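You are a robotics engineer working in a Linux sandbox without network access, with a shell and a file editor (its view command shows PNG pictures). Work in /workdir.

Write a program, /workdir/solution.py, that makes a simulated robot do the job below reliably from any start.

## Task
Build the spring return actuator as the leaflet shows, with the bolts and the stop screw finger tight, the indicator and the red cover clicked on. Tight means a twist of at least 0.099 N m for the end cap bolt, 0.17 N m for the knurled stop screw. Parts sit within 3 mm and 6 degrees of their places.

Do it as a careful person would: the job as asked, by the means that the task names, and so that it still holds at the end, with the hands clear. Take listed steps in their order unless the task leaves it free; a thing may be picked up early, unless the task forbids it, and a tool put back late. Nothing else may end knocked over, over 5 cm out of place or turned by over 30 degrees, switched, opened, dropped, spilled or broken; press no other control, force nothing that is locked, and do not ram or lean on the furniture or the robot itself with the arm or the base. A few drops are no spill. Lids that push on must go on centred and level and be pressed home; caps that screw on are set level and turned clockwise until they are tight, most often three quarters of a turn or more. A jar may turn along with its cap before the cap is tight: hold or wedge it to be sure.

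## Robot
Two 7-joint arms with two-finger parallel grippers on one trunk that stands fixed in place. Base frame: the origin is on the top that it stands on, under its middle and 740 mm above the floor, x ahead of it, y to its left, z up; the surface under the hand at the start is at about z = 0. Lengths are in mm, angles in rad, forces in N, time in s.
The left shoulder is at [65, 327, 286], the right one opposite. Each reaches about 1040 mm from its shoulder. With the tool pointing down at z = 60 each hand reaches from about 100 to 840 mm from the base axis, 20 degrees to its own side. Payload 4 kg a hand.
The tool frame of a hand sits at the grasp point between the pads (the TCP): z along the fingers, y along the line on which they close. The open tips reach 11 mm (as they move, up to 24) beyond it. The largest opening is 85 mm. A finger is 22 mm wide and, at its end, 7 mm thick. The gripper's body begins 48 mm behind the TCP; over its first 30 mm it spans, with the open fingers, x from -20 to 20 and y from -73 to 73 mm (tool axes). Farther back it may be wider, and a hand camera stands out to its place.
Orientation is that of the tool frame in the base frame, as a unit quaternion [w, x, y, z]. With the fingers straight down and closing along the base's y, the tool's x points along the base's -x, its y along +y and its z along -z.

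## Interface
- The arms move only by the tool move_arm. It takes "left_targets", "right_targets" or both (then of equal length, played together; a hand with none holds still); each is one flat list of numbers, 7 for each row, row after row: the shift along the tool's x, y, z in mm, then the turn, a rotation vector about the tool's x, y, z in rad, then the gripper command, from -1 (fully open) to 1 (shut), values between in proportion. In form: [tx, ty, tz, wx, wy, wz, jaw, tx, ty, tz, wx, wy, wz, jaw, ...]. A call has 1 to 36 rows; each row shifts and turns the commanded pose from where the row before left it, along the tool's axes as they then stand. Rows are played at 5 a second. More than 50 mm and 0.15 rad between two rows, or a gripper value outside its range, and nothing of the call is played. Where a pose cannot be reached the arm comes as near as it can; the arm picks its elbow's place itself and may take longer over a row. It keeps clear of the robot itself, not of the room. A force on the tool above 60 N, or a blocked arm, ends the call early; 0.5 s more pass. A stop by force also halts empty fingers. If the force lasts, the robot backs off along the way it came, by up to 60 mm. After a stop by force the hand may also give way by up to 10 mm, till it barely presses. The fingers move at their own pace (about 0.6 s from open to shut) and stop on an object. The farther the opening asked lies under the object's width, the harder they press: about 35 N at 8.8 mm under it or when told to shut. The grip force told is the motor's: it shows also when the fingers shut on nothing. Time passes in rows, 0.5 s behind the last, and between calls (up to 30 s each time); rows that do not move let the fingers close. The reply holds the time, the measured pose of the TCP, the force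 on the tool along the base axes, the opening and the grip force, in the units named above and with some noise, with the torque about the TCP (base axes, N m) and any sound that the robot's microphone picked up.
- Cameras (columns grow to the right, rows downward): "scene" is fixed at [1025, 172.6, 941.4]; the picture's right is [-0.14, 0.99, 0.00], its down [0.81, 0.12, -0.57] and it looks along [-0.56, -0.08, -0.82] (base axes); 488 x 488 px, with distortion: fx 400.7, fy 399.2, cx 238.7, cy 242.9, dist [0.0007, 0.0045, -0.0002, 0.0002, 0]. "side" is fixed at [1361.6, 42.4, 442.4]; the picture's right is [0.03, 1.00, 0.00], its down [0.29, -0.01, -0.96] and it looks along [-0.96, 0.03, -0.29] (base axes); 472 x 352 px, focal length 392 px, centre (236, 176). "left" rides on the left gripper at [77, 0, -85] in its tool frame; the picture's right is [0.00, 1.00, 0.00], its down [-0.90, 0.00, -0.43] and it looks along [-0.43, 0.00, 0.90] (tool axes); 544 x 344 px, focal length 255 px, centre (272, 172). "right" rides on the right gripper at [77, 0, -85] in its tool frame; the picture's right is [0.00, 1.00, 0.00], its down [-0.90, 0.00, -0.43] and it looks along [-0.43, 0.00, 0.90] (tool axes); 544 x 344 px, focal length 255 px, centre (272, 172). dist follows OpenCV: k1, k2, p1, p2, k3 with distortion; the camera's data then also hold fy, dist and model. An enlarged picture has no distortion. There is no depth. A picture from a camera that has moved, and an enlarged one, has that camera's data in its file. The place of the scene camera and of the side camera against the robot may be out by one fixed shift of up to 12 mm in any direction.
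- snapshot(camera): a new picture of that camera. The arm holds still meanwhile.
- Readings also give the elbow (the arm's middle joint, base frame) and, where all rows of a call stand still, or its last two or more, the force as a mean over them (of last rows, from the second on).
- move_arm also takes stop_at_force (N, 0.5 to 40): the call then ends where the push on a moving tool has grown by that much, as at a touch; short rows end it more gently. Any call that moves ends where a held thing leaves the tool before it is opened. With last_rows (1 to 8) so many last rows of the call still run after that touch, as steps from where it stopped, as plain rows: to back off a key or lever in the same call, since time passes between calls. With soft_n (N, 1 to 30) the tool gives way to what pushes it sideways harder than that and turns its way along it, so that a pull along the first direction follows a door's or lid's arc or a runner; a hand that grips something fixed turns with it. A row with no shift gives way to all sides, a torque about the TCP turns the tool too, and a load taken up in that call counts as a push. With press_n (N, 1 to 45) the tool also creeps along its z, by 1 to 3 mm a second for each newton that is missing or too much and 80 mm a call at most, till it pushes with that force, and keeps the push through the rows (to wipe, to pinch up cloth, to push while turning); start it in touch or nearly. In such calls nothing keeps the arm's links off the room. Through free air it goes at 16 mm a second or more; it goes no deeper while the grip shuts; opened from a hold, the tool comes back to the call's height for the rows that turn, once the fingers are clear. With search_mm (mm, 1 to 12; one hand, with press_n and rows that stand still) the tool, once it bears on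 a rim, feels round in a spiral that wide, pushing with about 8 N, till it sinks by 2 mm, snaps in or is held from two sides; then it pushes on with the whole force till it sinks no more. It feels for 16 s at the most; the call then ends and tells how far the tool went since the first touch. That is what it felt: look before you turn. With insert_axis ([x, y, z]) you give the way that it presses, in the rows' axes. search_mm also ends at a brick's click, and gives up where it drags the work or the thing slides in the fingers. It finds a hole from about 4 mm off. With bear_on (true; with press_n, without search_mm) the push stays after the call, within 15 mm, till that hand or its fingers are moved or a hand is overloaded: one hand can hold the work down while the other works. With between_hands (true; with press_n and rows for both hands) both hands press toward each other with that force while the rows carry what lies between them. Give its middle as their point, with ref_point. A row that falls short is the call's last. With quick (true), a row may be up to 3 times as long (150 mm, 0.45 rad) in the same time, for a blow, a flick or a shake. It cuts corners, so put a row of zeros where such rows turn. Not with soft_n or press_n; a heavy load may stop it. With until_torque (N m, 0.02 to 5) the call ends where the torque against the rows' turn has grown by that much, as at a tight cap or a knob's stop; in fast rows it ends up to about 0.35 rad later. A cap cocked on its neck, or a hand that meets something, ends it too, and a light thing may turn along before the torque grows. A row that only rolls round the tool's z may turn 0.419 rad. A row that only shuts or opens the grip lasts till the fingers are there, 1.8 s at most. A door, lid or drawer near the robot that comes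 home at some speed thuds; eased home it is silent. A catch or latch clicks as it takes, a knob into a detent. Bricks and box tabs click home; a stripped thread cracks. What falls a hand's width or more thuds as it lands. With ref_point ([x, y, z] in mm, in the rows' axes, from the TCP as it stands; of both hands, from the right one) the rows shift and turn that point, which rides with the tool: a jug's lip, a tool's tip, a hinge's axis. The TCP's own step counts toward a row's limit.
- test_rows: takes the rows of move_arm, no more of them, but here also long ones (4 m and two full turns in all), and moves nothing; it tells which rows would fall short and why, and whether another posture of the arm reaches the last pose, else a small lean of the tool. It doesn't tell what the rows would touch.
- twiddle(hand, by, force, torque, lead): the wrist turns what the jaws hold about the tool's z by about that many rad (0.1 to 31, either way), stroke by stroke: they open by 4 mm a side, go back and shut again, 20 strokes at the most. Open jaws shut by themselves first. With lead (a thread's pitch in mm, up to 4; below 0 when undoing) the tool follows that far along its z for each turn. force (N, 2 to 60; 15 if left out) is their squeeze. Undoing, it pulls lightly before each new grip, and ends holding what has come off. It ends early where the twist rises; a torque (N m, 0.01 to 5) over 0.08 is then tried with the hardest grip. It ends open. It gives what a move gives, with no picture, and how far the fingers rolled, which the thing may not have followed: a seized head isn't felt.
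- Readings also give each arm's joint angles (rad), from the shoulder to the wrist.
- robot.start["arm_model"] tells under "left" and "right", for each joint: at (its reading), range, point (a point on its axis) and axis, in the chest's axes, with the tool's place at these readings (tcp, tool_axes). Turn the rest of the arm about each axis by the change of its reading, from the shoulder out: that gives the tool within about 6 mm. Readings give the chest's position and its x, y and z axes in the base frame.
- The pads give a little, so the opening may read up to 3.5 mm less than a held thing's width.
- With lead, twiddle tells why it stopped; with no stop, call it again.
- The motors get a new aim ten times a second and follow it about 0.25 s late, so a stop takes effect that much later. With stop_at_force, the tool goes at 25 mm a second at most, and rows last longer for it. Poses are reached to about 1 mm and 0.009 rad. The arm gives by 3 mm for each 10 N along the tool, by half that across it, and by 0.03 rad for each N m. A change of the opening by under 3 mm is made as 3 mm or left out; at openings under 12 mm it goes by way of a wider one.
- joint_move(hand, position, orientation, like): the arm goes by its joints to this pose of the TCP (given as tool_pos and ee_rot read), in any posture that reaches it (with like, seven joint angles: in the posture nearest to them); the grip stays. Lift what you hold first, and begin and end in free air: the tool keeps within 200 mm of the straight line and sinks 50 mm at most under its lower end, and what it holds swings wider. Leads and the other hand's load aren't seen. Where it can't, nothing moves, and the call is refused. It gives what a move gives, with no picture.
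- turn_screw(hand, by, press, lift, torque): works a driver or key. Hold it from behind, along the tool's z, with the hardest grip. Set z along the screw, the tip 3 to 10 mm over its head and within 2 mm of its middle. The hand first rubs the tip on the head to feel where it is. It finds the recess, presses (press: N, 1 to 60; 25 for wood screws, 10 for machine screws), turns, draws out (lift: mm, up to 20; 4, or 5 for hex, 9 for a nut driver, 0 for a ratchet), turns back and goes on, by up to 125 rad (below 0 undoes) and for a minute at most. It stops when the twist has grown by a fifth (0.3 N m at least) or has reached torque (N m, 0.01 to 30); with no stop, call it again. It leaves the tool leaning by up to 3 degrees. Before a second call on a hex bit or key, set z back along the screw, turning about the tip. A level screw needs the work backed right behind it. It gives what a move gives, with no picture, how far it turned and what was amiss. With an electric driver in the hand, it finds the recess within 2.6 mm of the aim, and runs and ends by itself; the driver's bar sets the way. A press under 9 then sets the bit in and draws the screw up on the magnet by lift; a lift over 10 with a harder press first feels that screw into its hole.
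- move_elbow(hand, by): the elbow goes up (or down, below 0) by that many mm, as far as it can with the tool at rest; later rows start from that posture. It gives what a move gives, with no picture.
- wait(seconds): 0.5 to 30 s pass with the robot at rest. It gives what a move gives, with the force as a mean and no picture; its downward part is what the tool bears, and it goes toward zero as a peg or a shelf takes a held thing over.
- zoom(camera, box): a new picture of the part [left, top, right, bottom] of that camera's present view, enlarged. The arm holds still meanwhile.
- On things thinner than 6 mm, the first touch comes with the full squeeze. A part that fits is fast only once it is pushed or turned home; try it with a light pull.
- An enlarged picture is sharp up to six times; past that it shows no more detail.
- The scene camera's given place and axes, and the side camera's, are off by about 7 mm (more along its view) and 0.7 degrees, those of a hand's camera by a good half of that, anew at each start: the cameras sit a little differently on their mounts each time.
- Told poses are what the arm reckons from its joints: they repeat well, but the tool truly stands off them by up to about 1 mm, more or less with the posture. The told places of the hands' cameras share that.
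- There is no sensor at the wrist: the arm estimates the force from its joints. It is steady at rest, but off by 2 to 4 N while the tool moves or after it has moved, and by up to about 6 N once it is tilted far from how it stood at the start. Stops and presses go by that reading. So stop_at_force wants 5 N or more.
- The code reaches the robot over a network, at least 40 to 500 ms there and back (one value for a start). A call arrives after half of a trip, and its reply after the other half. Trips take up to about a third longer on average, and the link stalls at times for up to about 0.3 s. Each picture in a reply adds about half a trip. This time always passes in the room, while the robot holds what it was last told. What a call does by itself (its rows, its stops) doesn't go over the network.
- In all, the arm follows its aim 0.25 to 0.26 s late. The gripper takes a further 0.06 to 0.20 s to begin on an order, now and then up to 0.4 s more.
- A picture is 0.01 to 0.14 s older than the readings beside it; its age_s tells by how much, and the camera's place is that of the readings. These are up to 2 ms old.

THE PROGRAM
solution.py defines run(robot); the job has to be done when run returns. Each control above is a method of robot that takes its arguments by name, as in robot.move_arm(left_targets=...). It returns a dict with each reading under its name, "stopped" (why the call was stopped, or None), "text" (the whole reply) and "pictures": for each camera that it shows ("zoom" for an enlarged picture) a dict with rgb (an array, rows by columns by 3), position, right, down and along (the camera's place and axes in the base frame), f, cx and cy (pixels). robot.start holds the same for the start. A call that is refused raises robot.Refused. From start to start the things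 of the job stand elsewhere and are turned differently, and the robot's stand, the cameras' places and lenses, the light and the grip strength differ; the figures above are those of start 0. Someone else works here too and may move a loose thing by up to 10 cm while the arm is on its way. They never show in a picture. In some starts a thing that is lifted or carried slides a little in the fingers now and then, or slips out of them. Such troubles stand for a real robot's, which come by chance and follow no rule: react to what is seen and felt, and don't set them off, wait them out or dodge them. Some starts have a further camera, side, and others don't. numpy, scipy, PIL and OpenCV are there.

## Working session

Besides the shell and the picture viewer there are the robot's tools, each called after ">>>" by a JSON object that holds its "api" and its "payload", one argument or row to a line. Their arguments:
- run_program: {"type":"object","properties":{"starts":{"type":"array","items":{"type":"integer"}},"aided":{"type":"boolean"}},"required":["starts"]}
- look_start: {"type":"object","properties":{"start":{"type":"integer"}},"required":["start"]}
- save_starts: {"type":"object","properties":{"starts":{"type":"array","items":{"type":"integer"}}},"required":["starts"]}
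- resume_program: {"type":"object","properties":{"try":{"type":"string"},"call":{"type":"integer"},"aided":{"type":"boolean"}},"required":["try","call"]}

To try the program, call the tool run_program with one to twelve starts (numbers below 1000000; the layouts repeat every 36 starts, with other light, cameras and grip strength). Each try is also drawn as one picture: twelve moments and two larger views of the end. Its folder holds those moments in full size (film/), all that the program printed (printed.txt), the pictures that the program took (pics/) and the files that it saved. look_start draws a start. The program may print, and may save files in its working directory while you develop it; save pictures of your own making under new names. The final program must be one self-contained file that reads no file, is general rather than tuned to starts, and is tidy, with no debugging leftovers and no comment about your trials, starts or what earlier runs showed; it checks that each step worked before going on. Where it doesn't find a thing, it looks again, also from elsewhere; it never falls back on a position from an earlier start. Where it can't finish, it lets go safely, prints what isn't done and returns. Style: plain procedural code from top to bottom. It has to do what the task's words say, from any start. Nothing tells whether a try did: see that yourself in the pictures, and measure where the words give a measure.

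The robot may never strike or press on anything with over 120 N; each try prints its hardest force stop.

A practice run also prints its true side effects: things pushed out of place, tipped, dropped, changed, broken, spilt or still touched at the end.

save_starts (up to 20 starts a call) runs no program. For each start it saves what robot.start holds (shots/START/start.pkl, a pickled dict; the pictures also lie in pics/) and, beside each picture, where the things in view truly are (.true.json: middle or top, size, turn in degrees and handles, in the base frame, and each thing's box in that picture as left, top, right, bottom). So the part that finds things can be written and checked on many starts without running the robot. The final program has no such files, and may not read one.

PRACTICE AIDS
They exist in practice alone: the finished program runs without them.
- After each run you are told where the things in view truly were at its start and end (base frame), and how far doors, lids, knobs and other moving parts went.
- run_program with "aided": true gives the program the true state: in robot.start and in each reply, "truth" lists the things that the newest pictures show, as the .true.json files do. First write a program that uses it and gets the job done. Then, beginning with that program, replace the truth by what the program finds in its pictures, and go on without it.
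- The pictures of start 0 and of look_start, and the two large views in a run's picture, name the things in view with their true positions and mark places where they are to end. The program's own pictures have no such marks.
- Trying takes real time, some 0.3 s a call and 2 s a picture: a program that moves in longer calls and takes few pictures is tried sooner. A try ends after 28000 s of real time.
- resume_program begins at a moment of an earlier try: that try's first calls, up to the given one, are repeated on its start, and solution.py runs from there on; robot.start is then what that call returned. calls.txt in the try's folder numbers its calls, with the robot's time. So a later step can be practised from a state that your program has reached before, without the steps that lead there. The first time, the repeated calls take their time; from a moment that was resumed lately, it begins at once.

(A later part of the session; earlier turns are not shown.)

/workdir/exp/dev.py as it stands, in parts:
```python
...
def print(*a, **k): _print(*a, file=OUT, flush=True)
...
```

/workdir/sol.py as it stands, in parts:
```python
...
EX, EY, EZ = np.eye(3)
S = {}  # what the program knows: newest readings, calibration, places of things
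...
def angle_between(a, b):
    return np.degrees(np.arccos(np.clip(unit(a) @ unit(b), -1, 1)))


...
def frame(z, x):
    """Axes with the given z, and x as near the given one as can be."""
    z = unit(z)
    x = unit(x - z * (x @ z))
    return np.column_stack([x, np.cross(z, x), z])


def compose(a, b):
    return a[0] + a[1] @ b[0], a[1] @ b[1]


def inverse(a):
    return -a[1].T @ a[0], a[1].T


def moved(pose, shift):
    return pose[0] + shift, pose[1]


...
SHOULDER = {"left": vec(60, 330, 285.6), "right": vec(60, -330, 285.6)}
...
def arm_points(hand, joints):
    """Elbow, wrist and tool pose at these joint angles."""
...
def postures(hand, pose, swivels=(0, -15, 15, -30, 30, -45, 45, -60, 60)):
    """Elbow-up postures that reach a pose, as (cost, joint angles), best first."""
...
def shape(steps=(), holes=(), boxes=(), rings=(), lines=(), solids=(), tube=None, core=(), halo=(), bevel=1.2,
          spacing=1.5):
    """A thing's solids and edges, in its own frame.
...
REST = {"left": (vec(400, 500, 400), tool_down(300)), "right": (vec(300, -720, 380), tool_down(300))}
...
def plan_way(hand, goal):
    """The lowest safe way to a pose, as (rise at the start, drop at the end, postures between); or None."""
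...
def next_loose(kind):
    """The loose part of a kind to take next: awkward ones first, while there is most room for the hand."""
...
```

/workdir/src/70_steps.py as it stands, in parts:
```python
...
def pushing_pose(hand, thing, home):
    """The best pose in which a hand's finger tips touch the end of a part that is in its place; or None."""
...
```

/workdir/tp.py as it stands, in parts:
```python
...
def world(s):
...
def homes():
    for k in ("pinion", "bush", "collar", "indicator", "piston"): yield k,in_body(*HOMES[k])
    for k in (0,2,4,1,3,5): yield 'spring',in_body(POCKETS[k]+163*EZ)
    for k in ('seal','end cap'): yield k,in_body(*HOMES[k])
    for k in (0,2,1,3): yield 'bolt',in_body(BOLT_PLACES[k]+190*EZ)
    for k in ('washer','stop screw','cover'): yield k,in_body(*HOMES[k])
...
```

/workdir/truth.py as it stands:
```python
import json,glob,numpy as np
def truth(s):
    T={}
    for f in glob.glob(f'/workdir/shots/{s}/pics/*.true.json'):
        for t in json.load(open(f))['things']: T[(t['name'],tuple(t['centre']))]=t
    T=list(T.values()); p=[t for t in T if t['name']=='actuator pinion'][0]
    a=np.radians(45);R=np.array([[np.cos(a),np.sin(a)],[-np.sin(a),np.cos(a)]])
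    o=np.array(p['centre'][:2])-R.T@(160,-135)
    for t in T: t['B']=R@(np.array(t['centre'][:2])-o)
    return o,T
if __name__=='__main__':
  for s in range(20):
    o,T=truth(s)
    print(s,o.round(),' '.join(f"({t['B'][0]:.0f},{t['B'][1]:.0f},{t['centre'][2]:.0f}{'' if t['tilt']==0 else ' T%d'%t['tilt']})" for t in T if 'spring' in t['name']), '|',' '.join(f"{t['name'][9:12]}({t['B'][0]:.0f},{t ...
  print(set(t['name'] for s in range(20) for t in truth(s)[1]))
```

```bash
cd /workdir; cat src/60_grasp.py
```

```text
# ---------------------------------------------------------------- taking and putting down

# How each part is handled. It is gripped across a width that it has over a stretch of its axis, the fingers reaching
# down to one of its lows. It first meets the assembly at entry mm from its place and is let go short mm from it.
# Stopping up to guided mm before that, it is led by chamfers and only wants a press; up to engaged mm before, it is
# safe to let go of. Its turn about its axis is right every key degrees; 0 stands for any.
Job = collections.namedtuple("Job", "width stretch lows entry short guided engaged key")
JOBS = {
    "pinion": Job(17.6, (18, 51), (22.5,), 94, 14, 0, 2.5, 0),
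    "bush": Job(33.4, (0.5, 11), (1.9,), 40, 0, 13, 13, 0),
    "collar": Job(29.4, (-4, 4), (-3.1,), 18, 0, 9, 4, 0),
    "indicator": Job(37.4, (-8, 8), (-7,), 10, 0, 6, 5, 180),
    "piston": Job(16, (0, 16), (2,), 71, 0, 12, 8, 360),
    "spring": Job(15.6, (-19, 19), (8, 2, -4), 32, 0, 0, 3.5, 0),
    "seal": Job(4.6, (-2.3, 2.3), (-2.8, -1.4), 32, 5.5, 0, 4, 0),
    "end cap": Job(29.6, (36, 52), (38.5,), 28, 0, 7, 6, 90),
    "bolt": Job(13, (0, 10), (-1.5, -4.5, -8), 50, 7.4, 0, 1.5, 0),
    "washer": Job(20.6, (-1.5, 1.5), (-2.8, -1.2, -0.6), 3, 3, 0, 3, 0),
    "stop screw": Job(21.6, (0, 12.6), (0, -5), 29, 9, 0, 2.5, 0),
    "cover": Job(28, (0, 13.7), (4, 1.5), 11, 0, 0, 5, 0),
}
TWO_WAY = ("collar", "spring", "washer", "seal")  # the same from both ends
SPINS = range(0, 360, 15)
SPUN = {spin: about(EZ, spin) for spin in SPINS}
STEEPEST_PICK, STEEPEST_DELIVERY = 56, 75  # degrees by which the hand may lean


def hold_pose(kind, tilt, past, low, flip, spin):
    """The tool's pose in a part's frame: tilted off the axis, its tips past it and its lowest corner at low.

    The seal is held by its wall, the hand tilted outwards.
    """
    R = about(EY, tilt) @ frame(-EZ, heading(flip))
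    tip = vec(-past, 0, low + 11 * np.sin(np.radians(tilt)))
    if kind == "seal":
        R = about(EX, -tilt) @ frame(-EZ, heading(flip))
        tip = vec(0, FORMS[kind]["tube"][0] + low * np.tan(np.radians(tilt)), low)
    return compose((np.zeros(3), about(EZ, spin)), (tip - R[:, 2] * tip_reach(JOBS[kind].width), R))


def hold_sorts(kind, anywhere):
    """The ways to grip a part, but for the spin about its axis, as (cost, way): by how well the pads bear on it."""
    job, sorts = JOBS[kind], []
    if kind == "seal":
        return [(2.0 * job.lows.index(low), (tilt, 0, low, flip))
                for tilt in (15, 8, 0) for low in job.lows for flip in (0, 180)]
    z, length = np.linspace(*job.stretch, 40), job.stretch[1] - job.stretch[0]
    lows = (*job.lows, job.stretch[0] - 6, job.stretch[0] - 14) if anywhere else job.lows
    for tilt, past, low in itertools.product((0, 10, 20, 30, 40, 50, 60, 70, 80, 90, 110, 130), (-2, 0, 2.5, 5, 8), lows):
        sine, cosine = np.sin(np.radians(tilt)), np.cos(np.radians(tilt))
        above = z - low - 11 * sine
        depth, aside = past * sine + above * cosine, past * cosine - above * sine
        bearing = np.mean(np.clip(depth / min(5, length / 2), 0, 1) * np.clip((11 - np.abs(aside)) / 2, 0, 1)) * length
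        sorts.append((bearing, (past * cosine / 8) ** 2 + 0.3 * lows.index(low), (tilt, past, low)))
    ample = min(max(sort[0] for sort in sorts), 18 if kind == "pinion" else 9)
    return [(cost + 8 * max(0, 1 - bearing / ample) ** 2, (*way, flip))
            for bearing, cost, way in sorts if bearing > 0.4 * ample for flip in (0, 180)]


def backed(pose, by):
    """A tool pose drawn back along its fingers."""
    return moved(pose, -by * pose[1][:, 2])


def crowding(poses, width, obstacles):
    """A cost for how little room the hand has at these poses."""
    gap = hand_gaps(poses, width, obstacles).min(0)
    things, posts = gap[:-len(POSTS)], gap[-len(POSTS):]
    if things.min() < 0.3 or posts.min() < 8:
        return np.inf
    return np.sum((np.maximum(0, 7 - things) / 5) ** 2) + np.sum((np.maximum(0, 35 - posts) / 12) ** 2)


def stance(poses, hand=HAND):
    """A cost for the arm's posture at the first of these poses and for its lean there, and its joint angles."""
    found = postures(hand, poses[0])
    if not found or not all(postures(hand, pose) for pose in poses[1:]) or forearm_gap(hand, [found[0][1]]) < 5:
        return np.inf, None
    return 0.5 * found[0][0] + (angle_between(poses[0][1][:, 2], -EZ) / 35) ** 2, found[0][1]


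def best_delivery(thing, hold, goals, out):
    """The cheapest of the goals for a part in a given hold, as (cost, tool pose, joint angles)."""
    best, tried = (np.inf, None, None), []
    for pose in (compose(goal, hold) for goal in goals):
        if angle_between(pose[1][:, 2], -EZ) < STEEPEST_DELIVERY:
            tried.append((*stance([pose, moved(pose, out * (JOBS[thing["kind"]].entry + 20))]), pose))
    for cost, joints, pose in sorted(tried, key=lambda entry: entry[0]):
        if cost < best[0]:
            poses = [moved(pose, 2 * out), backed(moved(pose, 2 * out), 15), backed(pose, 45), moved(pose, 25 * out)]
            cost += crowding(poses, JOBS[thing["kind"]].width + 3, others(thing))
            best = min(best, (cost, pose, joints), key=lambda entry: entry[0])
    return best


def best_approach(thing, pose):
    """The cost of gripping a part at a tool pose, with the opening to come in with and the joint angles."""
    width, (cost, joints) = JOBS[thing["kind"]].width, stance([pose, backed(pose, 80), moved(pose, 50 * EZ)])
    if cost < np.inf:
        cost += crowding([pose, moved(pose, 15 * EZ), moved(pose, 50 * EZ)], width, others(thing)) / 2
    if cost == np.inf:
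        return cost, None, None
    X = FORMS[thing["kind"]]["core"] @ thing["pose"][1].T + thing["pose"][0]
    eye = compose(backed(pose, 25), (CAMERA_PLACE, np.eye(3)))[0]
    cost += 2 * np.any([hidden(*blocker, X, eye) for blocker in others(thing)], axis=0).mean()
    way = [backed(pose, by) for by in (0, 12, 30, 55, 80)]
    tight, spare = min((crowding(way, width + spare, others()) + (14 - spare) ** 2 / 60, spare) for spare in (14, 8, 4))
    return cost + tight, width + spare, joints


def plan_grasp(thing, goals, out, deliveries, anywhere=False):
    """The best grip for taking a part to one of the goals, which it nears from the side that out points to.

    Gives the part's pose, the tool's pose in its frame, the opening to come in with and the goal; or None.
    Deliveries is a store of what has been worked out for these goals before.
    """
    kind, job, (place, R) = thing["kind"], JOBS[thing["kind"]], thing["pose"]
    ends = [R, R @ about(EX, 180)] if kind in TWO_WAY else [R]
    if not KINDS[kind][2]:
        ends = [frame(end[:, 2], EZ if abs(end[2, 2]) < 0.99 else S["body"]["pose"][1][:, 0]) for end in ends]
    options, goal_lean = [], angle_between(goals[0][1][:, 2], EZ)
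    for (cost, way), end, spin in itertools.product(hold_sorts(kind, anywhere), ends, SPINS):
        ahead, aside, upward = end[2] @ SPUN[spin]
        lean = np.degrees(np.arccos(np.clip(np.sin(np.radians(way[0])) * ahead + np.cos(np.radians(way[0])) * upward, -1, 1)))
        if lean < STEEPEST_PICK and abs(goal_lean - way[0]) < STEEPEST_DELIVERY:
            cost += (aside / 0.3) ** 2 + ((wrap(spin - 30, 60) / 12) ** 2 if kind == "bolt" else 0)
            options.append((cost + (lean / 35) ** 2, ((goal_lean - way[0]) / 35) ** 2, cost, way, end, spin))
    best, patience = (np.inf, None), 120
    for so_far, to_come, cost, way, end, spin in sorted(options, key=lambda option: option[0] + option[1]):
        if so_far + to_come > min(best[0] - 0.3, 12) or patience <= 0:
            break
        key = (*way, spin % job.key if job.key else 0)
        if key not in deliveries:
            deliveries[key] = best_delivery(thing, hold_pose(kind, *key), goals, out)
        delivery, there, far_joints = deliveries[key]
        if so_far + delivery < best[0] - 0.3:
            hold = hold_pose(kind, *way, spin)
            approach, width, joints = best_approach(thing, compose((place, end), hold))
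            patience -= best[0] < 4
            if approach < np.inf:
                cost += approach + delivery + 0.2 * np.abs(joints - far_joints).max()
                grasp = {"pose": (place, end), "hold": hold, "opening": width, "goal": compose(there, inverse(hold))}
                best = min(best, (cost, dict(grasp, cost=cost, way=(*way, spin))), key=lambda entry: entry[0])
    return best[1]


def centred(kind, hold):
    """A part's pose in the tool frame once the closing fingers have drawn it to their middle."""
    place, R = inverse(hold)
    if kind == "seal":
        wall = place + R @ (FORMS[kind]["tube"][0] * unit(hold[0] * (1, 1, 0)))
        return place - wall[1] * EY, R
    gripped = np.mean(JOBS[kind].stretch) * EZ
    level = frame(R[:, 2] * (1, 0, 1), R[:, 0])
    return (place + R @ gripped) * (1, 0, 1) - level @ gripped, level


def holding():
    """Whether the fingers stand as wide as the part that they should hold."""
    return S["held"] is not None and -3.8 < opening(HAND) - JOBS[S["held"]["kind"]].width < 3


def held_pose():
    return compose(tool(HAND), S["held"]["in_hand"])


def seen_in_hand(slides):
    """The held part's pose in the tool frame as the camera shows it, with a score; it may have slid down by so much."""
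    thing, (place, R) = S["held"], tool(HAND)
    kind, pose = thing["kind"], compose(held_pose(), thing["bias"])
    pic, blockers = look(middle_of(kind, pose), FORMS[kind]["radius"] + 12), blockers_near(pose)
    down, across, _ = frame(R[:, 1], -EZ).T
    free = freedom([3 * down, 0.5 * across], [4 * R[:, 1]] + [3 * pose[1][:, 2]] * bool(JOBS[kind].key))
    pads = place + R[:, 2] * (tip_reach(opening(HAND)) - 6)
    found = [fit(FORMS[kind], moved(pose, slide * down), [pic], free, 2.0, blockers, pads) for slide in slides]
    pose, share = max(found, key=lambda entry: entry[1])
    return compose(inverse(tool(HAND)), pose), share


def check_hold():
    """Makes sure that the part is still held, and allows for it if it has slid in the fingers."""
    thing = S["held"]
    if not holding():
        raise Trouble(f"the {thing['kind']} is no longer in the fingers")
    seen, share = seen_in_hand((0, 3, 6, 9))
    seen = compose(seen, inverse(thing["bias"]))
    shift, R = compose(inverse(thing["in_hand"]), seen)
    note("slide", thing["kind"], shift, np.degrees(rotvec(R)), round(share, 2), round(thing["share"], 2))
    if share > 0.6 * thing["share"] and (np.linalg.norm(shift) > 1.3 or np.degrees(np.linalg.norm(rotvec(R))) > 2.5):
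        thing["in_hand"] = seen


def still_there(thing, pics):
    """Sets a part's place by the pictures taken on the way down to it; raises where they don't show it there."""
    kind, blockers = thing["kind"], blockers_near(thing["pose"], thing)
    pics = [pic for pic in pics if in_sight(kind, thing["pose"], pic, blockers)[0].mean() > 0.3]
    if pics:
        _, pose = refit(thing, thing["pose"], pics, freedom([2 * EX, 2 * EY], [2 * EZ]), 2.0)
        score = refit(thing, pose, pics[-1:], freedom([0.3 * EX, 0.3 * EY]), 1.0)[0]
        note("hover", kind, pose[0] - thing["pose"][0], round(score, 2), round(thing["score"], 2))
        if score < 0.45 * thing["score"] or np.linalg.norm(middle_of(kind, pose) - middle_of(kind, thing["pose"])) > 4:
            raise Trouble(f"the {kind} is not where it was")
        thing["pose"] = pose


def come_down(thing, hold, width):
    """Brings the open fingers round a part, looking at it on the way."""
    set_jaws(HAND, width)
    travel(HAND, backed(compose(thing["pose"], hold), 80))
    pics = []
    for back in (80, 25):
        if back < 80:
            checked(line(HAND, backed(compose(thing["pose"], hold), back), step=20))
        pics.append(look(middle_of(thing["kind"], thing["pose"]), FORMS[thing["kind"]]["radius"] + 10))
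        still_there(thing, pics)
    pose = compose(thing["pose"], hold)
    line(HAND, backed(pose, 18), pose, step=5, stop_at_force=10)
    if np.linalg.norm(tool(HAND)[0] - pose[0]) > 3:
        raise Trouble(f"the fingers met something on their way to the {thing['kind']}")


def take(thing, grasp):
    """Grips a part and lifts it."""
    thing["pose"] = grasp["pose"]
    come_down(thing, grasp["hold"], grasp["opening"])
    set_jaws(HAND, 0)
    thing["in_hand"] = centred(thing["kind"], compose(inverse(thing["pose"]), tool(HAND)))
    thing["bias"], S["held"] = (np.zeros(3), np.eye(3)), thing
    if not holding():
        S["held"] = None
        set_jaws(HAND, grasp["opening"])
        raise Trouble(f"the fingers did not close on the {thing['kind']}")
    forget(thing)
    seen, thing["share"] = seen_in_hand((0,))
    thing["bias"] = compose(inverse(thing["in_hand"]), seen)
    note("bias", thing["kind"], thing["bias"][0], np.degrees(rotvec(thing["bias"][1])), opening(HAND))
    checked(line(HAND, moved(S["aim"][HAND], 20 * EZ), moved(S["aim"][HAND], 50 * EZ), step=15))


def let_go():
    """Opens the fingers, draws them back, and counts the part among the things that stand about."""
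    thing = S["held"]
    thing["pose"], S["held"] = held_pose(), None
    S["things"].append(thing)
    set_jaws(HAND, JOBS[thing["kind"]].width + 6)
    line(HAND, backed(S["aim"][HAND], 20), backed(S["aim"][HAND], 45), step=15)


def put_down(pose):
    """Lowers the held part on to the bench, or a holder, at a pose and lets go of it."""
    there = compose(pose, inverse(S["held"]["in_hand"]))
    travel(HAND, moved(there, 45 * EZ))
    checked(line(HAND, moved(there, 15 * EZ)))
    line(HAND, moved(there, -3 * EZ), step=3, stop_at_force=6)
    let_go()


def free_spots(thing):
    """Places on the bench among the holders where there is most room for a part."""
    anchors = [other["pose"][0] for other in S["things"] if other["kind"] == "foot" or KINDS[other["kind"]][1] == "dark"]
    spots = np.array([a + (b - a) * share for a, b in itertools.combinations(anchors, 2)
                      for share in np.arange(0.2, 0.85, 0.1)]) * (1, 1, 0) + S["bench"] * EZ
    room = np.min([distance(form, pose, spots + 3 * EZ) - 0.3 * (form["size"] > 100) * 100
                   for form, pose in others(thing) + POSTS], axis=0)
    chosen = []
    for spot in spots[np.argsort(-room)]:
        if all(np.linalg.norm(spot - other) > 60 for other in chosen):
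            chosen.append(spot)
    return chosen[:3]


def set_up(thing, goals, out):
    """Puts a part that can't be gripped for its goals down elsewhere: so that it can be, or else on its side."""
    kind, was, deliveries = thing["kind"], thing["pose"], {}

    def handy(pose):
        thing["pose"] = pose
        grasp, thing["pose"] = plan_grasp(thing, goals, out, deliveries), was
        return grasp is not None and grasp["cost"] < 10

    for (up, wanted), spot in itertools.product(((KINDS[kind][3][0][0], handy), (EX, None)), free_spots(thing)):
        place, R = resting_poses(kind, up, 0)[0]
        upright = abs(up[2]) > 0.99
        rests = [(spot * (1, 1, 0) + place, about(EZ, yaw) @ R) for yaw in range(0, 360, 30)]
        if wanted:
            rests = rests * wanted(rests[0]) if upright and not KINDS[kind][2] else list(filter(wanted, rests))
        spins = (0,) if upright or KINDS[kind][2] == 360 else range(0, 360, KINDS[kind][2] or 90)
        rests = [(place, R @ about(EZ, spin)) for place, R in rests for spin in spins]
        grasp = rests and plan_grasp(thing, rests, EZ, {}, anywhere=True)
        if grasp:
            note("set up", kind, grasp["way"], grasp["goal"], grasp["cost"])
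            take(thing, grasp)
            return put_down(grasp["goal"])
    raise Trouble(f"the {kind} can't be gripped where it lies")
```

```bash
cd /workdir; cat src/70_steps.py; cat tp.py mk.sh exp/dev.py exp/notw.py
```

```text
# ---------------------------------------------------------------- the assembly

SIDEWAYS, UPRIGHT = frame(-EY, EX), np.eye(3)
HOMES = {"pinion": ((0, -15, SHAFT_HEIGHT), SIDEWAYS), "bush": ((0, -47.5, SHAFT_HEIGHT), SIDEWAYS),
         "collar": ((0, -62.3, SHAFT_HEIGHT), SIDEWAYS), "indicator": ((0, -74, SHAFT_HEIGHT), SIDEWAYS),
         "piston": ((0, 0, 150), UPRIGHT), "seal": ((0, 0, 152.3), UPRIGHT), "end cap": ((0, 0, 154), UPRIGHT),
         "washer": ((0, 0, 205.7), UPRIGHT), "stop screw": ((0, 0, 207.2), UPRIGHT),
         "cover": ((0, 0, 209.2), UPRIGHT)}
SPRING_HEIGHT = 163.0
THREADS = {"bolt": (1.25, 0.18), "stop screw": (1.5, 0.3)}  # pitch (mm), and the twist they are taken to (N m)
CLICKING = ("indicator", "cover")
GENTLE, FIRM = 18, 48  # N; a hand that points down can push sideways only gently
# Parts that the finger tips push home: on the end at this z, with this opening, and how hard at first.
PUSHED = {"pinion": (61, 0, GENTLE), "bush": (11, 23, FIRM), "collar": (4, 18, GENTLE), "indicator": (8, 0, FIRM),
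          "piston": (16, 0, 35), "seal": (2.3, 78, 30), "end cap": (52, 18, 40), "cover": (15, 0, FIRM)}
# The other parts drop into their holes, and may then stand out of their places by so many mm.
DROPPED = {"spring": 3.0, "bolt": 7.9, "washer": 2.5, "stop screw": 11.0}


def along(home, by):
    return moved(home, by * home[1][:, 2])


def way_out(pose, home):
    """How far a part at this pose still stands out of its place."""
    return (pose[0] - home[0]) @ home[1][:, 2]


def clicked():
    """Whether the part in work has been heard to snap on, and not to come off again."""
    return S["heard"].rfind("snap") > S["heard"].rfind("pop")


def press(hand, goal, axis, newtons, idle):
    """Pushes against an axis towards a pose, step by step, up to a force over the idle reading; then eases off."""
    def give():
        return (tool(hand)[0] - S["aim"][hand][0]) @ axis

    for _ in range(14):
        lacking = newtons - (force(hand) - idle) @ axis
        if lacking < 2 or give() > newtons / 1.3 or (tool(hand)[0] - goal[0]) @ axis < -5:
            break
        if line(hand, moved(S["aim"][hand], -axis * min(0.5 + lacking / 2.5, 7)), step=3)["stopped"]:
            break
    note("press", hand, round((force(hand) - idle) @ axis), round(give(), 1), round((tool(hand)[0] - goal[0]) @ axis, 1), S["heard"])
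    line(hand, moved(S["aim"][hand], axis * max(give() - 1, 0)), step=8)


def insert(home):
    """Brings the held part into its place, as far as the fingers can follow, and lets go."""
    thing, axis = S["held"], home[1][:, 2]
    job = JOBS[thing["kind"]]

    def carrying(out):
        return compose(along(home, out), inverse(thing["in_hand"]))

    def left():
        return way_out(held_pose(), home) - job.short

    for attempt in range(3):
        travel(HAND, carrying(job.entry + 20))
        check_hold()
        idle = force(HAND)
        checked(line(HAND, carrying(job.entry + 7)))
        line(HAND, carrying(job.short - (0 if thing["kind"] in ("pinion", "seal") else 3)), step=4, stop_at_force=9)
        note("guarded", thing["kind"], round(left(), 1), S["now"]["stopped"])
        if holding() and 0.5 < left() < job.guided:
            press(HAND, carrying(0), axis, GENTLE, idle)
        if holding() and left() > job.engaged:
            play(HAND, [[0] * 6] * 8, press_n=12, search_mm=3 + attempt,
                 insert_axis=(S["aim"][HAND][1].T @ -axis).tolist())
            note("searched", round(left(), 1), S["heard"], S["now"]["stopped"])
        if not holding() or left() < job.engaged:
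            return let_go()
        line(HAND, moved(S["aim"][HAND], axis * (job.entry + 15 - left() - job.short)), step=10)
    raise Trouble(f"the {thing['kind']} did not go in")


def measure(thing, home):
    """Looks at a part in the assembly; gives its pose in the frame of its place, or None if it is out of line."""
    kind, (*across, axis) = thing["kind"], home[1].T
    expected, more = way_out(thing["pose"], home), close_pictures(thing)
    spins = range(0, 60, 10) if kind == "bolt" else range(-12, 13, 3) if JOBS[kind].key else (0,)
    poses = [along(spun(home, spin, axis), out) for out in np.arange(-2, JOBS[kind].entry + 4, 1.5) for spin in spins
             if abs(out - expected) < 14]
    free = freedom([2 * axis, *across], [*across, 3 * axis][:2 + bool(KINDS[kind][2])])
    pics = []
    for _ in range(2):
        pics += itertools.islice(more, 2)
        rough = scan(FORMS[kind], poses or [home], pics, across, 2.4, blockers_near(home, thing))
        starts = [home, along(home, JOBS[kind].short), *(pose for _, pose in rough[:5])]
        score, pose = max((refit(thing, start, pics, free, 1.5) for start in starts),
                          key=lambda entry: entry[0] - 0.03 * np.linalg.norm(np.cross(entry[1][0] - home[0], axis)))
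        off = compose(inverse(home), pose)
        note("measured", kind, off[0], np.degrees(rotvec(off[1])), round(score, 2))
        if score > 0.3 and np.hypot(*off[0][:2]) < 3 and angle_between(off[1][:, 2], EZ) < 10:
            thing["pose"], thing["score"] = pose, score
            return off
    return None


def pushing_pose(hand, thing, home):
    """The best pose in which a hand's finger tips touch the end of a part that is in its place; or None."""
    (end, width, _), axis, best = PUSHED[thing["kind"]], home[1][:, 2], (np.inf, None)
    for tilt, flip, spin in itertools.product((0, 15, 25, 70), (0, 180), SPINS):
        R = home[1] @ about(EZ, spin) @ about(EY, tilt) @ frame(-EZ, heading(flip))
        edge = 11 * np.sign(R[:, 0] @ axis) * R[:, 0] * (tilt > 0)
        pose = along(home, end)[0] + edge - R[:, 2] * tip_reach(width), R
        if angle_between(R[:, 2], -EZ) < (25 if hand == HAND else 91):
            cost = (tilt / 14) ** 2 + stance([pose, moved(pose, 45 * axis)], hand)[0]
            if cost < best[0]:
                cost += crowding([moved(pose, 3 * axis), moved(pose, 45 * axis)], width, others(thing))
                best = min(best, (cost, pose), key=lambda entry: entry[0])
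    return best[1]


def push_with(hand, thing, home, newtons):
    """Pushes on the end of a part with the finger tips; gives how far out it then felt, or None if out of reach."""
    axis, pose = home[1][:, 2], pushing_pose(hand, thing, home)
    if pose is None:
        return None
    clear = moved(pose, (way_out(thing["pose"], home) + 30) * axis)
    set_jaws(hand, PUSHED[thing["kind"]][1])
    travel(hand, clear)
    idle = force(hand)
    line(hand, moved(pose, -3 * axis), step=4, stop_at_force=10)
    press(hand, pose, axis, newtons, idle)
    felt = (tool(hand)[0] - pose[0]) @ axis
    thing["pose"] = along(thing["pose"], max(felt, 0) - way_out(thing["pose"], home))
    note("pushed", thing["kind"], round(felt, 1), pose)
    if line(hand, clear, step=10)["stopped"]:
        checked(line(hand, clear, step=10))
    return felt


def push_home(thing, home, newtons):
    """Pushes a part home: firmly from the side with the helping hand, else with the one that brought it."""
    if abs(home[1][2, 2]) < 0.5 and newtons > GENTLE:
        park(HAND)
        felt = push_with(HELPER, thing, home, newtons)
        park(HELPER)
        if felt is not None:
            return felt
    felt = push_with(HAND, thing, home, newtons)
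    if felt is None:
        raise DeadEnd(f"the {thing['kind']} can't be reached to push it home")
    return felt


def upright_hold(thing, low, spins, wrist=0.0):
    """The handiest grip from straight above on a part in the assembly, the wrist's roll being near a given one."""
    def awkwardness(hold):
        pose = compose(thing["pose"], hold)
        return (min((cost + abs(joints[6] - wrist) for cost, joints in postures(HAND, pose)), default=np.inf)
                + crowding([pose], JOBS[thing["kind"]].width + 12, others(thing)))

    thing["pose"] = thing["pose"][0], frame(EZ, thing["pose"][1][:, 0])
    return min((hold_pose(thing["kind"], 0, 0, low, 0, spin) for spin in spins), key=awkwardness)


def turn_home(thing, degrees):
    """Turns the end cap by its boss."""
    come_down(thing, upright_hold(thing, 38.5, SPINS), JOBS["end cap"].width + 12)
    set_jaws(HAND, 0)
    line(HAND, spun(S["aim"][HAND], degrees), spun(S["aim"][HAND], degrees))
    thing["pose"] = spun(thing["pose"], degrees)
    set_jaws(HAND, JOBS["end cap"].width + 12)
    line(HAND, backed(S["aim"][HAND], 45), step=15)


def seat(thing, home):
    """Checks that a part that was let go is in its place, and sets it right if need be; False if it isn't there."""
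    kind, felt = thing["kind"], None
    for _ in range(7):
        off = measure(thing, home)
        if off is None or kind in DROPPED:
            return off is not None and off[0][2] < DROPPED[kind]
        askew = azimuth(off[1][:, 0]) * (kind == "end cap")
        if abs(askew) > 0.8:
            turn_home(thing, -askew)
        elif felt is None:
            felt = push_home(thing, home, PUSHED[kind][2])
        elif clicked() if kind in CLICKING else felt + off[0][2] < 3.2:
            return True
        else:
            felt = push_home(thing, home, FIRM)
    raise DeadEnd(f"the {kind} does not go home")


def next_loose(kind):
    """The loose part of a kind to take next: awkward ones first, while there is most room for the hand."""
    loose = [thing for thing in known(kind) if not thing["fitted"]]
    if not loose:
        return search(kind)
    return min(loose, key=lambda thing: abs(thing["pose"][1][2, 2]) * 1000
               + min(distance(*post, thing["pose"][0]) for post in POSTS))


def make_safe():
    """After a step has gone wrong: draws the hands back and puts down what is still held."""
    thing = S["held"]
    if S["parked"] == HAND:
        line(HELPER, backed(S["aim"][HELPER], 30), step=15)
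        park(HELPER)
    if holding():
        set_jaws(HAND, 0)
    if holding():
        put_down(thing["pose"])
    elif thing:
        thing["pose"], S["held"] = (held_pose()[0] * (1, 1, 0) + (S["bench"] + 15) * EZ, held_pose()[1]), None
    line(HAND, backed(S["aim"][HAND], 30), step=15)


def recover(trouble):
    """Gets ready for another try after a trouble, unless that is of no use."""
    if isinstance(trouble, DeadEnd):
        raise trouble
    print(f"Trying again: {trouble}.")
    try:
        make_safe()
    except (Trouble, S["robot"].Refused):
        make_safe()


def fetch(thing, home):
    """Takes a loose part and puts it into a place; gives the place as it is turned to take the part, or None."""
    job = JOBS[thing["kind"]]
    goals = [along(spun(home, spin, home[1][:, 2]), job.short) for spin in range(0, 360, job.key or 15)]
    inspect(thing)
    grasp = plan_grasp(thing, goals, home[1][:, 2], {})
    note("grasp", thing["kind"], grasp and (grasp["way"], round(grasp["cost"], 1), grasp["opening"]))
    if grasp is None:
        set_up(thing, goals, home[1][:, 2])
        return None
    take(thing, grasp)
    S["heard"], place = "", along(grasp["goal"], -job.short)
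    insert(place)
    return place


def assemble(kind, home):
    """Fits a part of a kind at a place; gives the part."""
    thing, place = next_loose(kind), None
    for _ in range(10):
        try:
            place = place or fetch(thing, home)
            if place and seat(thing, place):
                thing["fitted"], thing["home"], S["bumped"] = True, place, []
                return thing
            place = None
        except (Trouble, S["robot"].Refused) as trouble:
            recover(trouble)
    raise DeadEnd(f"the {kind} could not be fitted")


def screw_down(thing):
    """Turns a bolt or screw that stands in its hole with the fingers; tells whether the twist rose as asked."""
    kind, home = thing["kind"], thing["home"]
    pitch, torque = THREADS[kind]
    hold = upright_hold(thing, 4.5, range(30, 390, 60), -1.25)
    come_down(thing, hold, JOBS[kind].width + 12)
    set_jaws(HAND, 0)
    line(HAND, moved(S["aim"][HAND], -3 * EZ), step=3, stop_at_force=6)
    for _ in range(6):
        stopped = call("twiddle", hand=HAND, by=31, force=15, torque=torque, lead=pitch)["stopped"] or ""
        above = tool(HAND)[0][2] - compose(home, hold)[0][2]
        note("twiddled", round(above, 1), S["now"].get("fingers rolled"), stopped)
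        if stopped or above < -4:
            break
    S["aim"][HAND], S["jaw"][HAND] = tool(HAND), 1 - 2 * opening(HAND) / 85
    thing["pose"] = along(home, max(0, above))
    line(HAND, backed(S["aim"][HAND], 45), step=15)
    return "torque" in stopped


def tighten(thing):
    """Screws a bolt or screw down until it is both tight and seen to be in its place."""
    for _ in range(4):
        try:
            tight = screw_down(thing)
            off = measure(thing, thing["home"])
            if tight and off is not None and off[0][2] < 1.5:
                return
        except (Trouble, S["robot"].Refused) as trouble:
            recover(trouble)
            measure(thing, thing["home"])
    raise DeadEnd(f"the {thing['kind']} did not come tight")


def fit_springs():
    pockets = in_body((0, 0, SPRING_HEIGHT))[0], frame(EZ, known("piston")[0]["pose"][1][:, 0])
    for k in (0, 2, 4, 1, 3, 5):
        assemble("spring", compose(pockets, (POCKETS[k], UPRIGHT)))


def fit_bolts():
    holes = in_body((0, 0, CAP_TOP))[0], frame(EZ, known("end cap")[0]["pose"][1][:, 0])
    bolts = [assemble("bolt", compose(holes, (BOLT_PLACES[k], UPRIGHT))) for k in (0, 2, 1, 3)]
    for bolt in bolts:
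        tighten(bolt)


STEPS = ("pinion", "bush", "collar", "indicator", "piston", "springs", "seal", "end cap", "bolts", "washer",
         "stop screw", "cover")


def do_step(step):
    if step == "springs":
        fit_springs()
    elif step == "bolts":
        fit_bolts()
    elif step == "stop screw":
        tighten(assemble(step, in_body(*HOMES[step])))
    else:
        assemble(step, in_body(*HOMES[step]))


def run(robot):
    begin(robot)
    to_do = list(STEPS)
    try:
        survey()
        while to_do:
            do_step(to_do[0])
            del to_do[0]
    except (Trouble, robot.Refused) as trouble:
        print(f"Stopped: {trouble}.")
    try:
        if to_do:
            make_safe()
        park(HAND)
    except (Trouble, robot.Refused) as trouble:
        print(f"The hand could not be parked: {trouble}.")
    print("Not done: " + ", ".join(to_do) + "." if to_do else "The actuator is built.")
"offline planner test on synthetic worlds from the truth"
from ana import *
from truth import truth
import sys,time
def world(s):
    o,T=truth(s); S.clear(); B=(vec(*o,0),about(EZ,45)); S.update(body=dict(kind='body',pose=B),bench=0.0,held=None); S['parked arm']=[(shape([(-60,480,70)]),(SHOULDER['right'],frame(vec(70,-126,395),EX)))]
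    S['things']=[S['body'],dict(kind='foot',pose=B)]
    def add(k,p,R=np.eye(3)): S['things'].append(dict(kind=k,pose=in_body(p,R),fitted=False))
    for k,p in (('tray',(242,-135,0)),('rack',(243,55,0)),('spring plate',(-300,-110,0)),('seal plate',(-300,20,0)),('piston holder',(-168,-119,0)),('washer stand',(200,-17,0))): add(k,p)
    add('leaflet',(190,270,130),frame(vec(0,-.85,.53),EX))
    for k,p in (('pinion',(160,-135,19)),('bush',(218,-129,22.7)),('collar',(270,-135,20.7)),('indicator',(324,-135,24.7))): add(k,p,SIDEWAYS)
    add('seal',(-300,20,17.3)); add('washer',(200,-17,15.5))
    for k in range(4): add('bolt',(148+46*k,55,54))
    add('cover',(190,-240,0)); add('stop screw',(380,-60,10.8),frame(heading(37*s),EZ))
    for t in T:
        c=vec(*t['B'],t['centre'][2]); yaw=t['yaw']-45
        if 'spring' in t['name']: add('spring',c,about(EZ,yaw)@about(EY,t['tilt']))
        if 'end cap' in t['name'] and 'actuator' in t['name']: add('end cap',c*(1,1,0),about(EZ,yaw))
        if 'piston' in t['name']:
            up=tilted(45) if t['tilt']==45 else tilted(66,90) if t['tilt']==66 else tilted(t['tilt'])
            R=about(EZ,yaw)@frame(up,EX+0.01*EY if up[2]>.99 else EZ).T; p=c+R[:,2]*25
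            if t['tilt']>40: p[2]=(10 if s==10 else 0)-(FORMS['piston']['corners']@up).min()
            add('piston',p,R)
def homes():
    for k in ("pinion", "bush", "collar", "indicator", "piston"): yield k,in_body(*HOMES[k])
    for k in (0,2,4,1,3,5): yield 'spring',in_body(POCKETS[k]+163*EZ)
    for k in ('seal','end cap'): yield k,in_body(*HOMES[k])
    for k in (0,2,1,3): yield 'bolt',in_body(BOLT_PLACES[k]+190*EZ)
    for k in ('washer','stop screw','cover'): yield k,in_body(*HOMES[k])
if __name__=='__main__':
  for s in map(int,sys.argv[2:]):
    world(s); print('START',s)
    for kind,home in homes():
        th=next_loose(kind); t=time.time()
        if sys.argv[1]=='all' or kind in sys.argv[1]:
            goals=[along(spun(home,sp,home[1][:,2]),JOBS[kind].short) for sp in range(0,360,JOBS[kind].key or 15)]
            g=plan_grasp(th,goals,lambda by:by*home[1][:,2],{})
            if g:
                P=compose(g['pose'],g['hold']); Q=compose(g['goal'],g['hold'])
                print(f"  {kind:10} at {th['pose'][0].round()} {g['way']} cost {g['cost']:.1f} open+{g['opening']-JOBS[kind].width:.0f} pick az{azimuth(P[1][:,0])%360:.0f} T{angle_between(P[1][:,2],-EZ):.0f} place az{azimuth(Q[1][:,0])%360:.0f} T{angle_between(Q[1][:,2],-EZ):.0f} {time.time()-t:.1f}s")
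            else: print(f"  {kind:10} at {th['pose'][0].round()} NONE {time.time()-t:.1f}s")
        th['pose'],th['fitted']=home,True
#!/bin/bash
# mk.sh exp/file.py : dev build ; mk.sh : final build (note() lines dropped)
cd /workdir
if [ -z "$1" ]; then cat src/*.py | grep -v '^ *note(' > solution.py; else cat src/*.py exp/dev.py "$@" > solution.py; fi
(cat src/*.py; echo "def note(*a): pass") > sol.py
python3 -c "import ast;ast.parse(open('solution.py').read())"

# ================= dev only
import pickle, time, sys, traceback
np.set_printoptions(precision=2, suppress=True, linewidth=250)
_call = call
_print = print
OUT = open('notes.txt', 'w')
def print(*a, **k): _print(*a, file=OUT, flush=True)
LOG = []
SNAP = []
def call(name, **a):
    r = _call(name, **a)
    n = S['ncall'] = S.get('ncall', 0) + 1
    LOG.append(dict(n=n, name=name, args=a, text=r.get('text'), stopped=r.get('stopped'), truth=r.get('truth'),
                    held=S['held'] and (S['held']['kind'], S['held'].get('in_hand')),
                    now={k: v for k, v in S['now'].items() if k not in ('arm_model', 'text', 'truth')}))
    t = [l for l in r['text'].split('\n') if l.startswith('heard')]
    if t or (r['stopped'] and 'as much as was asked' not in r['stopped'] and 'it sank' not in r['stopped'] and name != 'twiddle'):
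        print(f'   !! [{n}]', name, t, r['stopped'])
    return r
def dump():
    pickle.dump(LOG, open('log.pkl', 'wb')); pickle.dump(SNAP, open('snap.pkl', 'wb'))
def state():
    return pickle.dumps({k: v for k, v in S.items() if k not in ('robot', 'now')})
def show(x):
    if isinstance(x, tuple) and len(x) == 2 and getattr(x[1], 'shape', 0) == (3, 3):
        p, R = compose(inverse(S['body']['pose']), x)
        return f"B{p} T{angle_between(R[:,2],EZ):.1f} z@{azimuth(R[:,2]):.0f} x@{azimuth(R[:,0]):.1f}"
    if isinstance(x, float): return f'{x:.2f}'
    if isinstance(x, str) and len(x) > 60: return x[:10] + '..' + x[30:60]
    return str(x)
def note(*a):
    SNAP.append((S.get('ncall', 0), a[0], state()))
    print(f"[{S.get('ncall',0)} t={S['now']['clock']:.0f}]", *map(show, a))
_survey = survey
def survey():
    _survey()
    print('body', S['body']['pose'][0], azimuth(S['body']['pose'][1][:, 0]), S['camera_error'], 'gain', S['gain'])
    print('; '.join(f"{t['kind']} {np.round(compose(inverse(S['body']['pose']), t['pose'])[0]).astype(int).tolist()}" for t in S['things']))
    note('surveyed', 'missing', [k for k in KINDS if missing(k)])
_run = run
def run(robot):
    t0 = time.time()
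    try: _run(robot)
    except Exception: print(traceback.format_exc()); _print('CRASH')
    finally:
        print('real', round(time.time() - t0), 'cpu', round(time.process_time())); dump(); _print(open('notes.txt').read().splitlines()[-2][:150])
def tighten(thing): pass
```

```bash
cd /workdir; sed -i 's/lambda by:by\*home\[1\]\[:,2\]/home[1][:,2]/' tp.py; ./mk.sh /dev/null; python3 -m pyflakes sol.py 2>&1 | head; OMP_NUM_THREADS=1 python3 tp.py all 0 2>&1 | tail -25
cat > tq3.py <<'EOF'
from tp import *
for s in (0,1,2,3,5,6,9):
    world(s); print('START',s,S['body']['pose'][0].round())
    S['parked arm']=[]
    e,w,_=arm_points('left',postures('left',REST['left'])[0][1])
    S["parked arm"] = [(shape([(-60, np.linalg.norm(b - a) + 60, 70)]), (a, frame(b - a, EX))) for a, b in ((SHOULDER['left'], e), (e, w), (w, REST['left'][0]))]
    for kind,home in list(homes())[:4]:
        th=next_loose(kind); th['pose'],th['fitted']=home,True
        if kind in ('bush','indicator'):
            t=time.time(); P=pushing_pose('right',th,home)
            if P is None: print(kind,None); continue
            j=postures('right',P)[0]
            print(f"  {kind} B{compose(inverse(S['body']['pose']),P)[0].round(1)} lean {angle_between(P[1][:,2],-EZ):.0f} x {P[1][:,0].round(2)} z {P[1][:,2].round(2)} cost {j[0]:.1f} {j[1].round(2)} {time.time()-t:.1f}s")
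            jr=postures('right',REST['right'])[0][1]
            S['aim']={'right':REST['right']}; S['now']={'right_joint angles':jr,'right_width':23}
            t=time.time(); way=plan_way('right',moved(P,30*home[1][:,2])); print('    way',way and (way[0],way[1],len(way[2])),f'{time.time()-t:.1f}s')
            S['aim']={'right':moved(P,30*home[1][:,2])}; S['now']={'right_joint angles':j[1],'right_width':23}
            way=plan_way('right',REST['right']); print('    back',way and (way[0],way[1],len(way[2])))
EOF
OMP_NUM_THREADS=1 python3 tq3.py
```

```text
python3.13: No module named pyflakes
START 0
  pinion     at [573. 219.  19.] (80, 5, 22.5, 180, 0) cost 0.7 open+14 pick az315 T10 place az315 T10 0.5s
  bush       at [610. 264.  23.] (80, 8, 1.9, 180, 0) cost 2.8 open+14 pick az315 T10 place az315 T10 1.3s
  collar     at [651. 297.  21.] (90, 5, -3.1, 180, 0) cost 3.1 open+8 pick az315 T0 place az315 T0 1.8s
  indicator  at [689. 335.  25.] (90, 5, -7, 180, 90) cost 0.3 open+14 pick az315 T0 place az315 T0 0.1s
  piston     at [334.  34.  76.] (0, 0, 2, 0, 270) cost 1.3 open+14 pick az343 T0 place az315 T0 4.3s
  spring     at [182. 138.  19.] (10, -2, 2, 0, 255) cost 1.3 open+14 pick az300 T10 place az15 T10 2.8s
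  spring     at [211.  93.  19.] (0, 0, 8, 180, 30) cost 1.1 open+14 pick az255 T0 place az330 T0 3.9s
  spring     at [ 274. -160.   19.] (0, 0, 8, 0, 210) cost 0.2 open+14 pick az255 T0 place az330 T0 0.5s
  spring     at [ 358. -152.   19.] (0, 0, 8, 0, 225) cost 1.7 open+14 pick az270 T0 place az15 T0 13.4s
  spring     at [381. -96.  19.] (0, 0, 8, 0, 210) cost 1.6 open+14 pick az255 T0 place az315 T0 11.2s
  spring     at [442.  43.  19.] (0, 0, 8, 0, 180) cost 1.8 open+14 pick az225 T0 place az255 T0 13.6s
  seal       at [138.   3.  17.] (15, 0, -2.8, 180, 180) cost 4.5 open+14 pick az45 T15 place az45 T15 2.5s
  end cap    at [497. 115.   0.] (0, 0, 38.5, 0, 15) cost 0.4 open+14 pick az337 T0 place az330 T0 3.4s
  bolt       at [430. 345.  54.] (0, 0, -1.5, 0, 270) cost 0.2 open+14 pick az315 T0 place az345 T0 0.3s
  bolt       at [463. 377.  54.] (0, 0, -1.5, 0, 270) cost 0.2 open+14 pick az315 T0 place az330 T0 0.3s
  bolt       at [495. 410.  54.] (0, 0, -1.5, 0, 270) cost 0.2 open+14 pick az315 T0 place az330 T0 0.3s
  bolt       at [528. 442.  54.] (0, 0, -1.5, 0, 30) cost 0.3 open+14 pick az75 T0 place az345 T0 0.2s
  washer     at [518. 331.  16.] (0, 0, -2.8, 0, 270) cost 1.2 open+14 pick az315 T0 place az330 T0 2.2s
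  stop screw at [676. 428.  11.] NONE 2.8s
  cover      at [668. 166.   0.] (0, 0, 4, 180, 120) cost 1.0 open+14 pick az345 T0 place az330 T0 3.5s
START 0 [364. 201.   0.]
  bush B[ -1.1 -84.7  95.8] lean 76 x [-0.01  0.36  0.93] z [-0.73  0.64 -0.25] cost 0.9 [ 0.33  1.36 -0.26  0.92 -0.88  1.6   2.02] 0.5s
    way (0, 0, 2) 0.0s
    back (30, 0, 2)
  indicator B[   0.  -108.3   95.6] lean 75 x [ 0.18 -0.18 -0.97] z [-0.68  0.68 -0.26] cost 0.5 [ 0.39  1.33 -0.    0.99 -1.11  1.67 -0.75] 0.4s
    way (0, 60, 2) 0.1s
    back (60, 0, 2)
START 1 [364. 131.   0.]
  bush B[  0.  -84.7  95.6] lean 75 x [ 0.18 -0.18 -0.97] z [-0.68  0.68 -0.26] cost 0.4 [ 0.32  1.26 -0.    1.17 -1.05  1.66 -0.63] 0.5s
    way (0, 60, 2) 0.1s
    back (60, 0, 2)
  indicator B[   0.  -108.3   95.6] lean 75 x [ 0.18 -0.18 -0.97] z [-0.68  0.68 -0.26] cost 0.4 [ 0.16  1.3  -0.27  1.11 -0.82  1.57 -0.74] 0.4s
    way (0, 60, 2) 0.1s
    back (60, 0, 2)
START 2 [364. 201.   0.]
  bush B[  0.  -84.7  95.6] lean 75 x [ 0.18 -0.18 -0.97] z [-0.68  0.68 -0.26] cost 0.4 [ 0.42  1.31 -0.    1.03 -1.13  1.64 -0.74] 0.4s
    way (0, 60, 2) 0.1s
    back (60, 0, 2)
  indicator B[   0.  -108.3   95.6] lean 75 x [ 0.18 -0.18 -0.97] z [-0.68  0.68 -0.26] cost 0.5 [ 0.39  1.33 -0.    0.99 -1.11  1.67 -0.75] 0.3s
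    way (0, 60, 2) 0.1s
    back (60, 0, 2)
START 3 [399. 166.   0.]
  bush B[ -0.  -84.7  95.6] lean 75 x [ 0.18 -0.18 -0.97] z [-0.68  0.68 -0.26] cost 0.5 [ 0.25  1.36 -0.26  0.92 -0.87  1.6  -0.85] 0.4s
    way (0, 60, 2) 0.1s
    back (60, 0, 2)
  indicator B[   0.  -108.3   95.6] lean 75 x [ 0.18 -0.18 -0.97] z [-0.68  0.68 -0.26] cost 0.5 [ 0.23  1.38 -0.26  0.86 -0.85  1.65 -0.87] 0.3s
    way (0, 60, 2) 0.1s
    back (60, 0, 2)
START 5 [364. 201.   0.]
  bush B[  0.  -84.7  95.6] lean 75 x [ 0.18 -0.18 -0.97] z [-0.68  0.68 -0.26] cost 0.4 [ 0.42  1.31 -0.    1.03 -1.13  1.64 -0.74] 0.4s
    way (0, 60, 2) 0.1s
    back (60, 0, 2)
  indicator B[   0.  -108.3   95.6] lean 75 x [ 0.18 -0.18 -0.97] z [-0.68  0.68 -0.26] cost 0.5 [ 0.39  1.33 -0.    0.99 -1.11  1.67 -0.75] 0.3s
    way (0, 60, 2) 0.1s
    back (60, 0, 2)
START 6 [364. 131.   0.]
  bush B[ -1.1 -84.7  95.8] lean 76 x [-0.01  0.36  0.93] z [-0.73  0.64 -0.25] cost 0.9 [ 0.22  1.31 -0.27  1.08 -0.81  1.61  2.12] 0.5s
    way (0, 0, 2) 0.0s
    back (30, 0, 2)
  indicator B[   1.1 -108.3   95.8] lean 76 x [ 0.36 -0.01 -0.93] z [-0.64  0.73 -0.25] cost 0.4 [ 0.27  1.26 -0.    1.2  -1.07  1.64 -0.34] 0.4s
    way (0, 60, 2) 0.1s
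    back (60, 0, 2)
START 9 [364. 201.   0.]
  bush B[ -1.1 -84.7  95.8] lean 76 x [-0.01  0.36  0.93] z [-0.73  0.64 -0.25] cost 0.9 [ 0.33  1.36 -0.26  0.92 -0.88  1.6   2.02] 0.5s
    way (0, 30, 2) 0.1s
    back (30, 0, 2)
  indicator B[  -1.1 -108.3   95.8] lean 76 x [ 0.01 -0.36 -0.93] z [-0.73  0.64 -0.25] cost 0.5 [ 0.31  1.38 -0.26  0.87 -0.86  1.64 -1.14] 0.4s
    way (0, 60, 2) 0.1s
    back (60, 0, 2)
```

```bash
cd /workdir; ./mk.sh exp/notw.py; cat nt.sh; cat lg.py | head -40
```

```text
#!/bin/bash
# nt.sh run start from-pattern : short notes
f=runs/$1_start$2/notes.txt
sed -n "/${3:-surveyed}/,\$p" $f | grep -v "${4:-hover\|bias}" | sed 's/np.float64//g; s/stopped in\.\. \?//; s/ \+/ /g' | cut -c1-${5:-130}
import sys
from ana import *
# lg.py run start lo hi [name pattern] : calls with tool pose in B, force, truth
d=f'/workdir/runs/{sys.argv[1]}_start{sys.argv[2]}'; lo,hi=int(sys.argv[3]),int(sys.argv[4]); pat=sys.argv[5:] 
restore(d,10**9); B=S['body']['pose']; last=None
for e in loadlog(d):
    if not lo<=e['n']<=hi: continue
    p,R=compose(inverse(B),toolof(e)); a=e['args']
    o={k:v for k,v in a.items() if k in('stop_at_force','press_n','search_mm')}
    tr=''
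    for t in (e['truth'] or {}).get('things',[]) if isinstance(e['truth'],dict) else (e['truth'] or []):
        if any(x in t['name'] for x in pat):
            c=(vec(*t['centre'])-B[0])@B[1]
            if np.hypot(*c[:2])<150 or len(pat)>1: tr+=f" {t['name'][-6:]}{np.round(c,1).tolist()} y{t['yaw']-45:.0f} T{t['tilt']}"
    if e['name']=='zoom':
        if tr and tr!=last: print(e['n'],'zoom',tr); last=tr
        continue
    if e['name']=='joint_move': continue
    print(e['n'],f"{e['now']['clock']:.0f}",e['name'][:4],np.round(p,1).tolist(),f"L{angle_between(R[:,2],-EZ):.0f}",'w',e['now']['left_width'],'F',np.round(vec(*e['now']['left_ft_force'])@B[1]).astype(int).tolist(),*[f'{k[:2]}{v}' for k,v in o.items()],(e['stopped'] or '')[30:70],*[l for l in e['text'].split('\n') if l.startswith('heard')])
```

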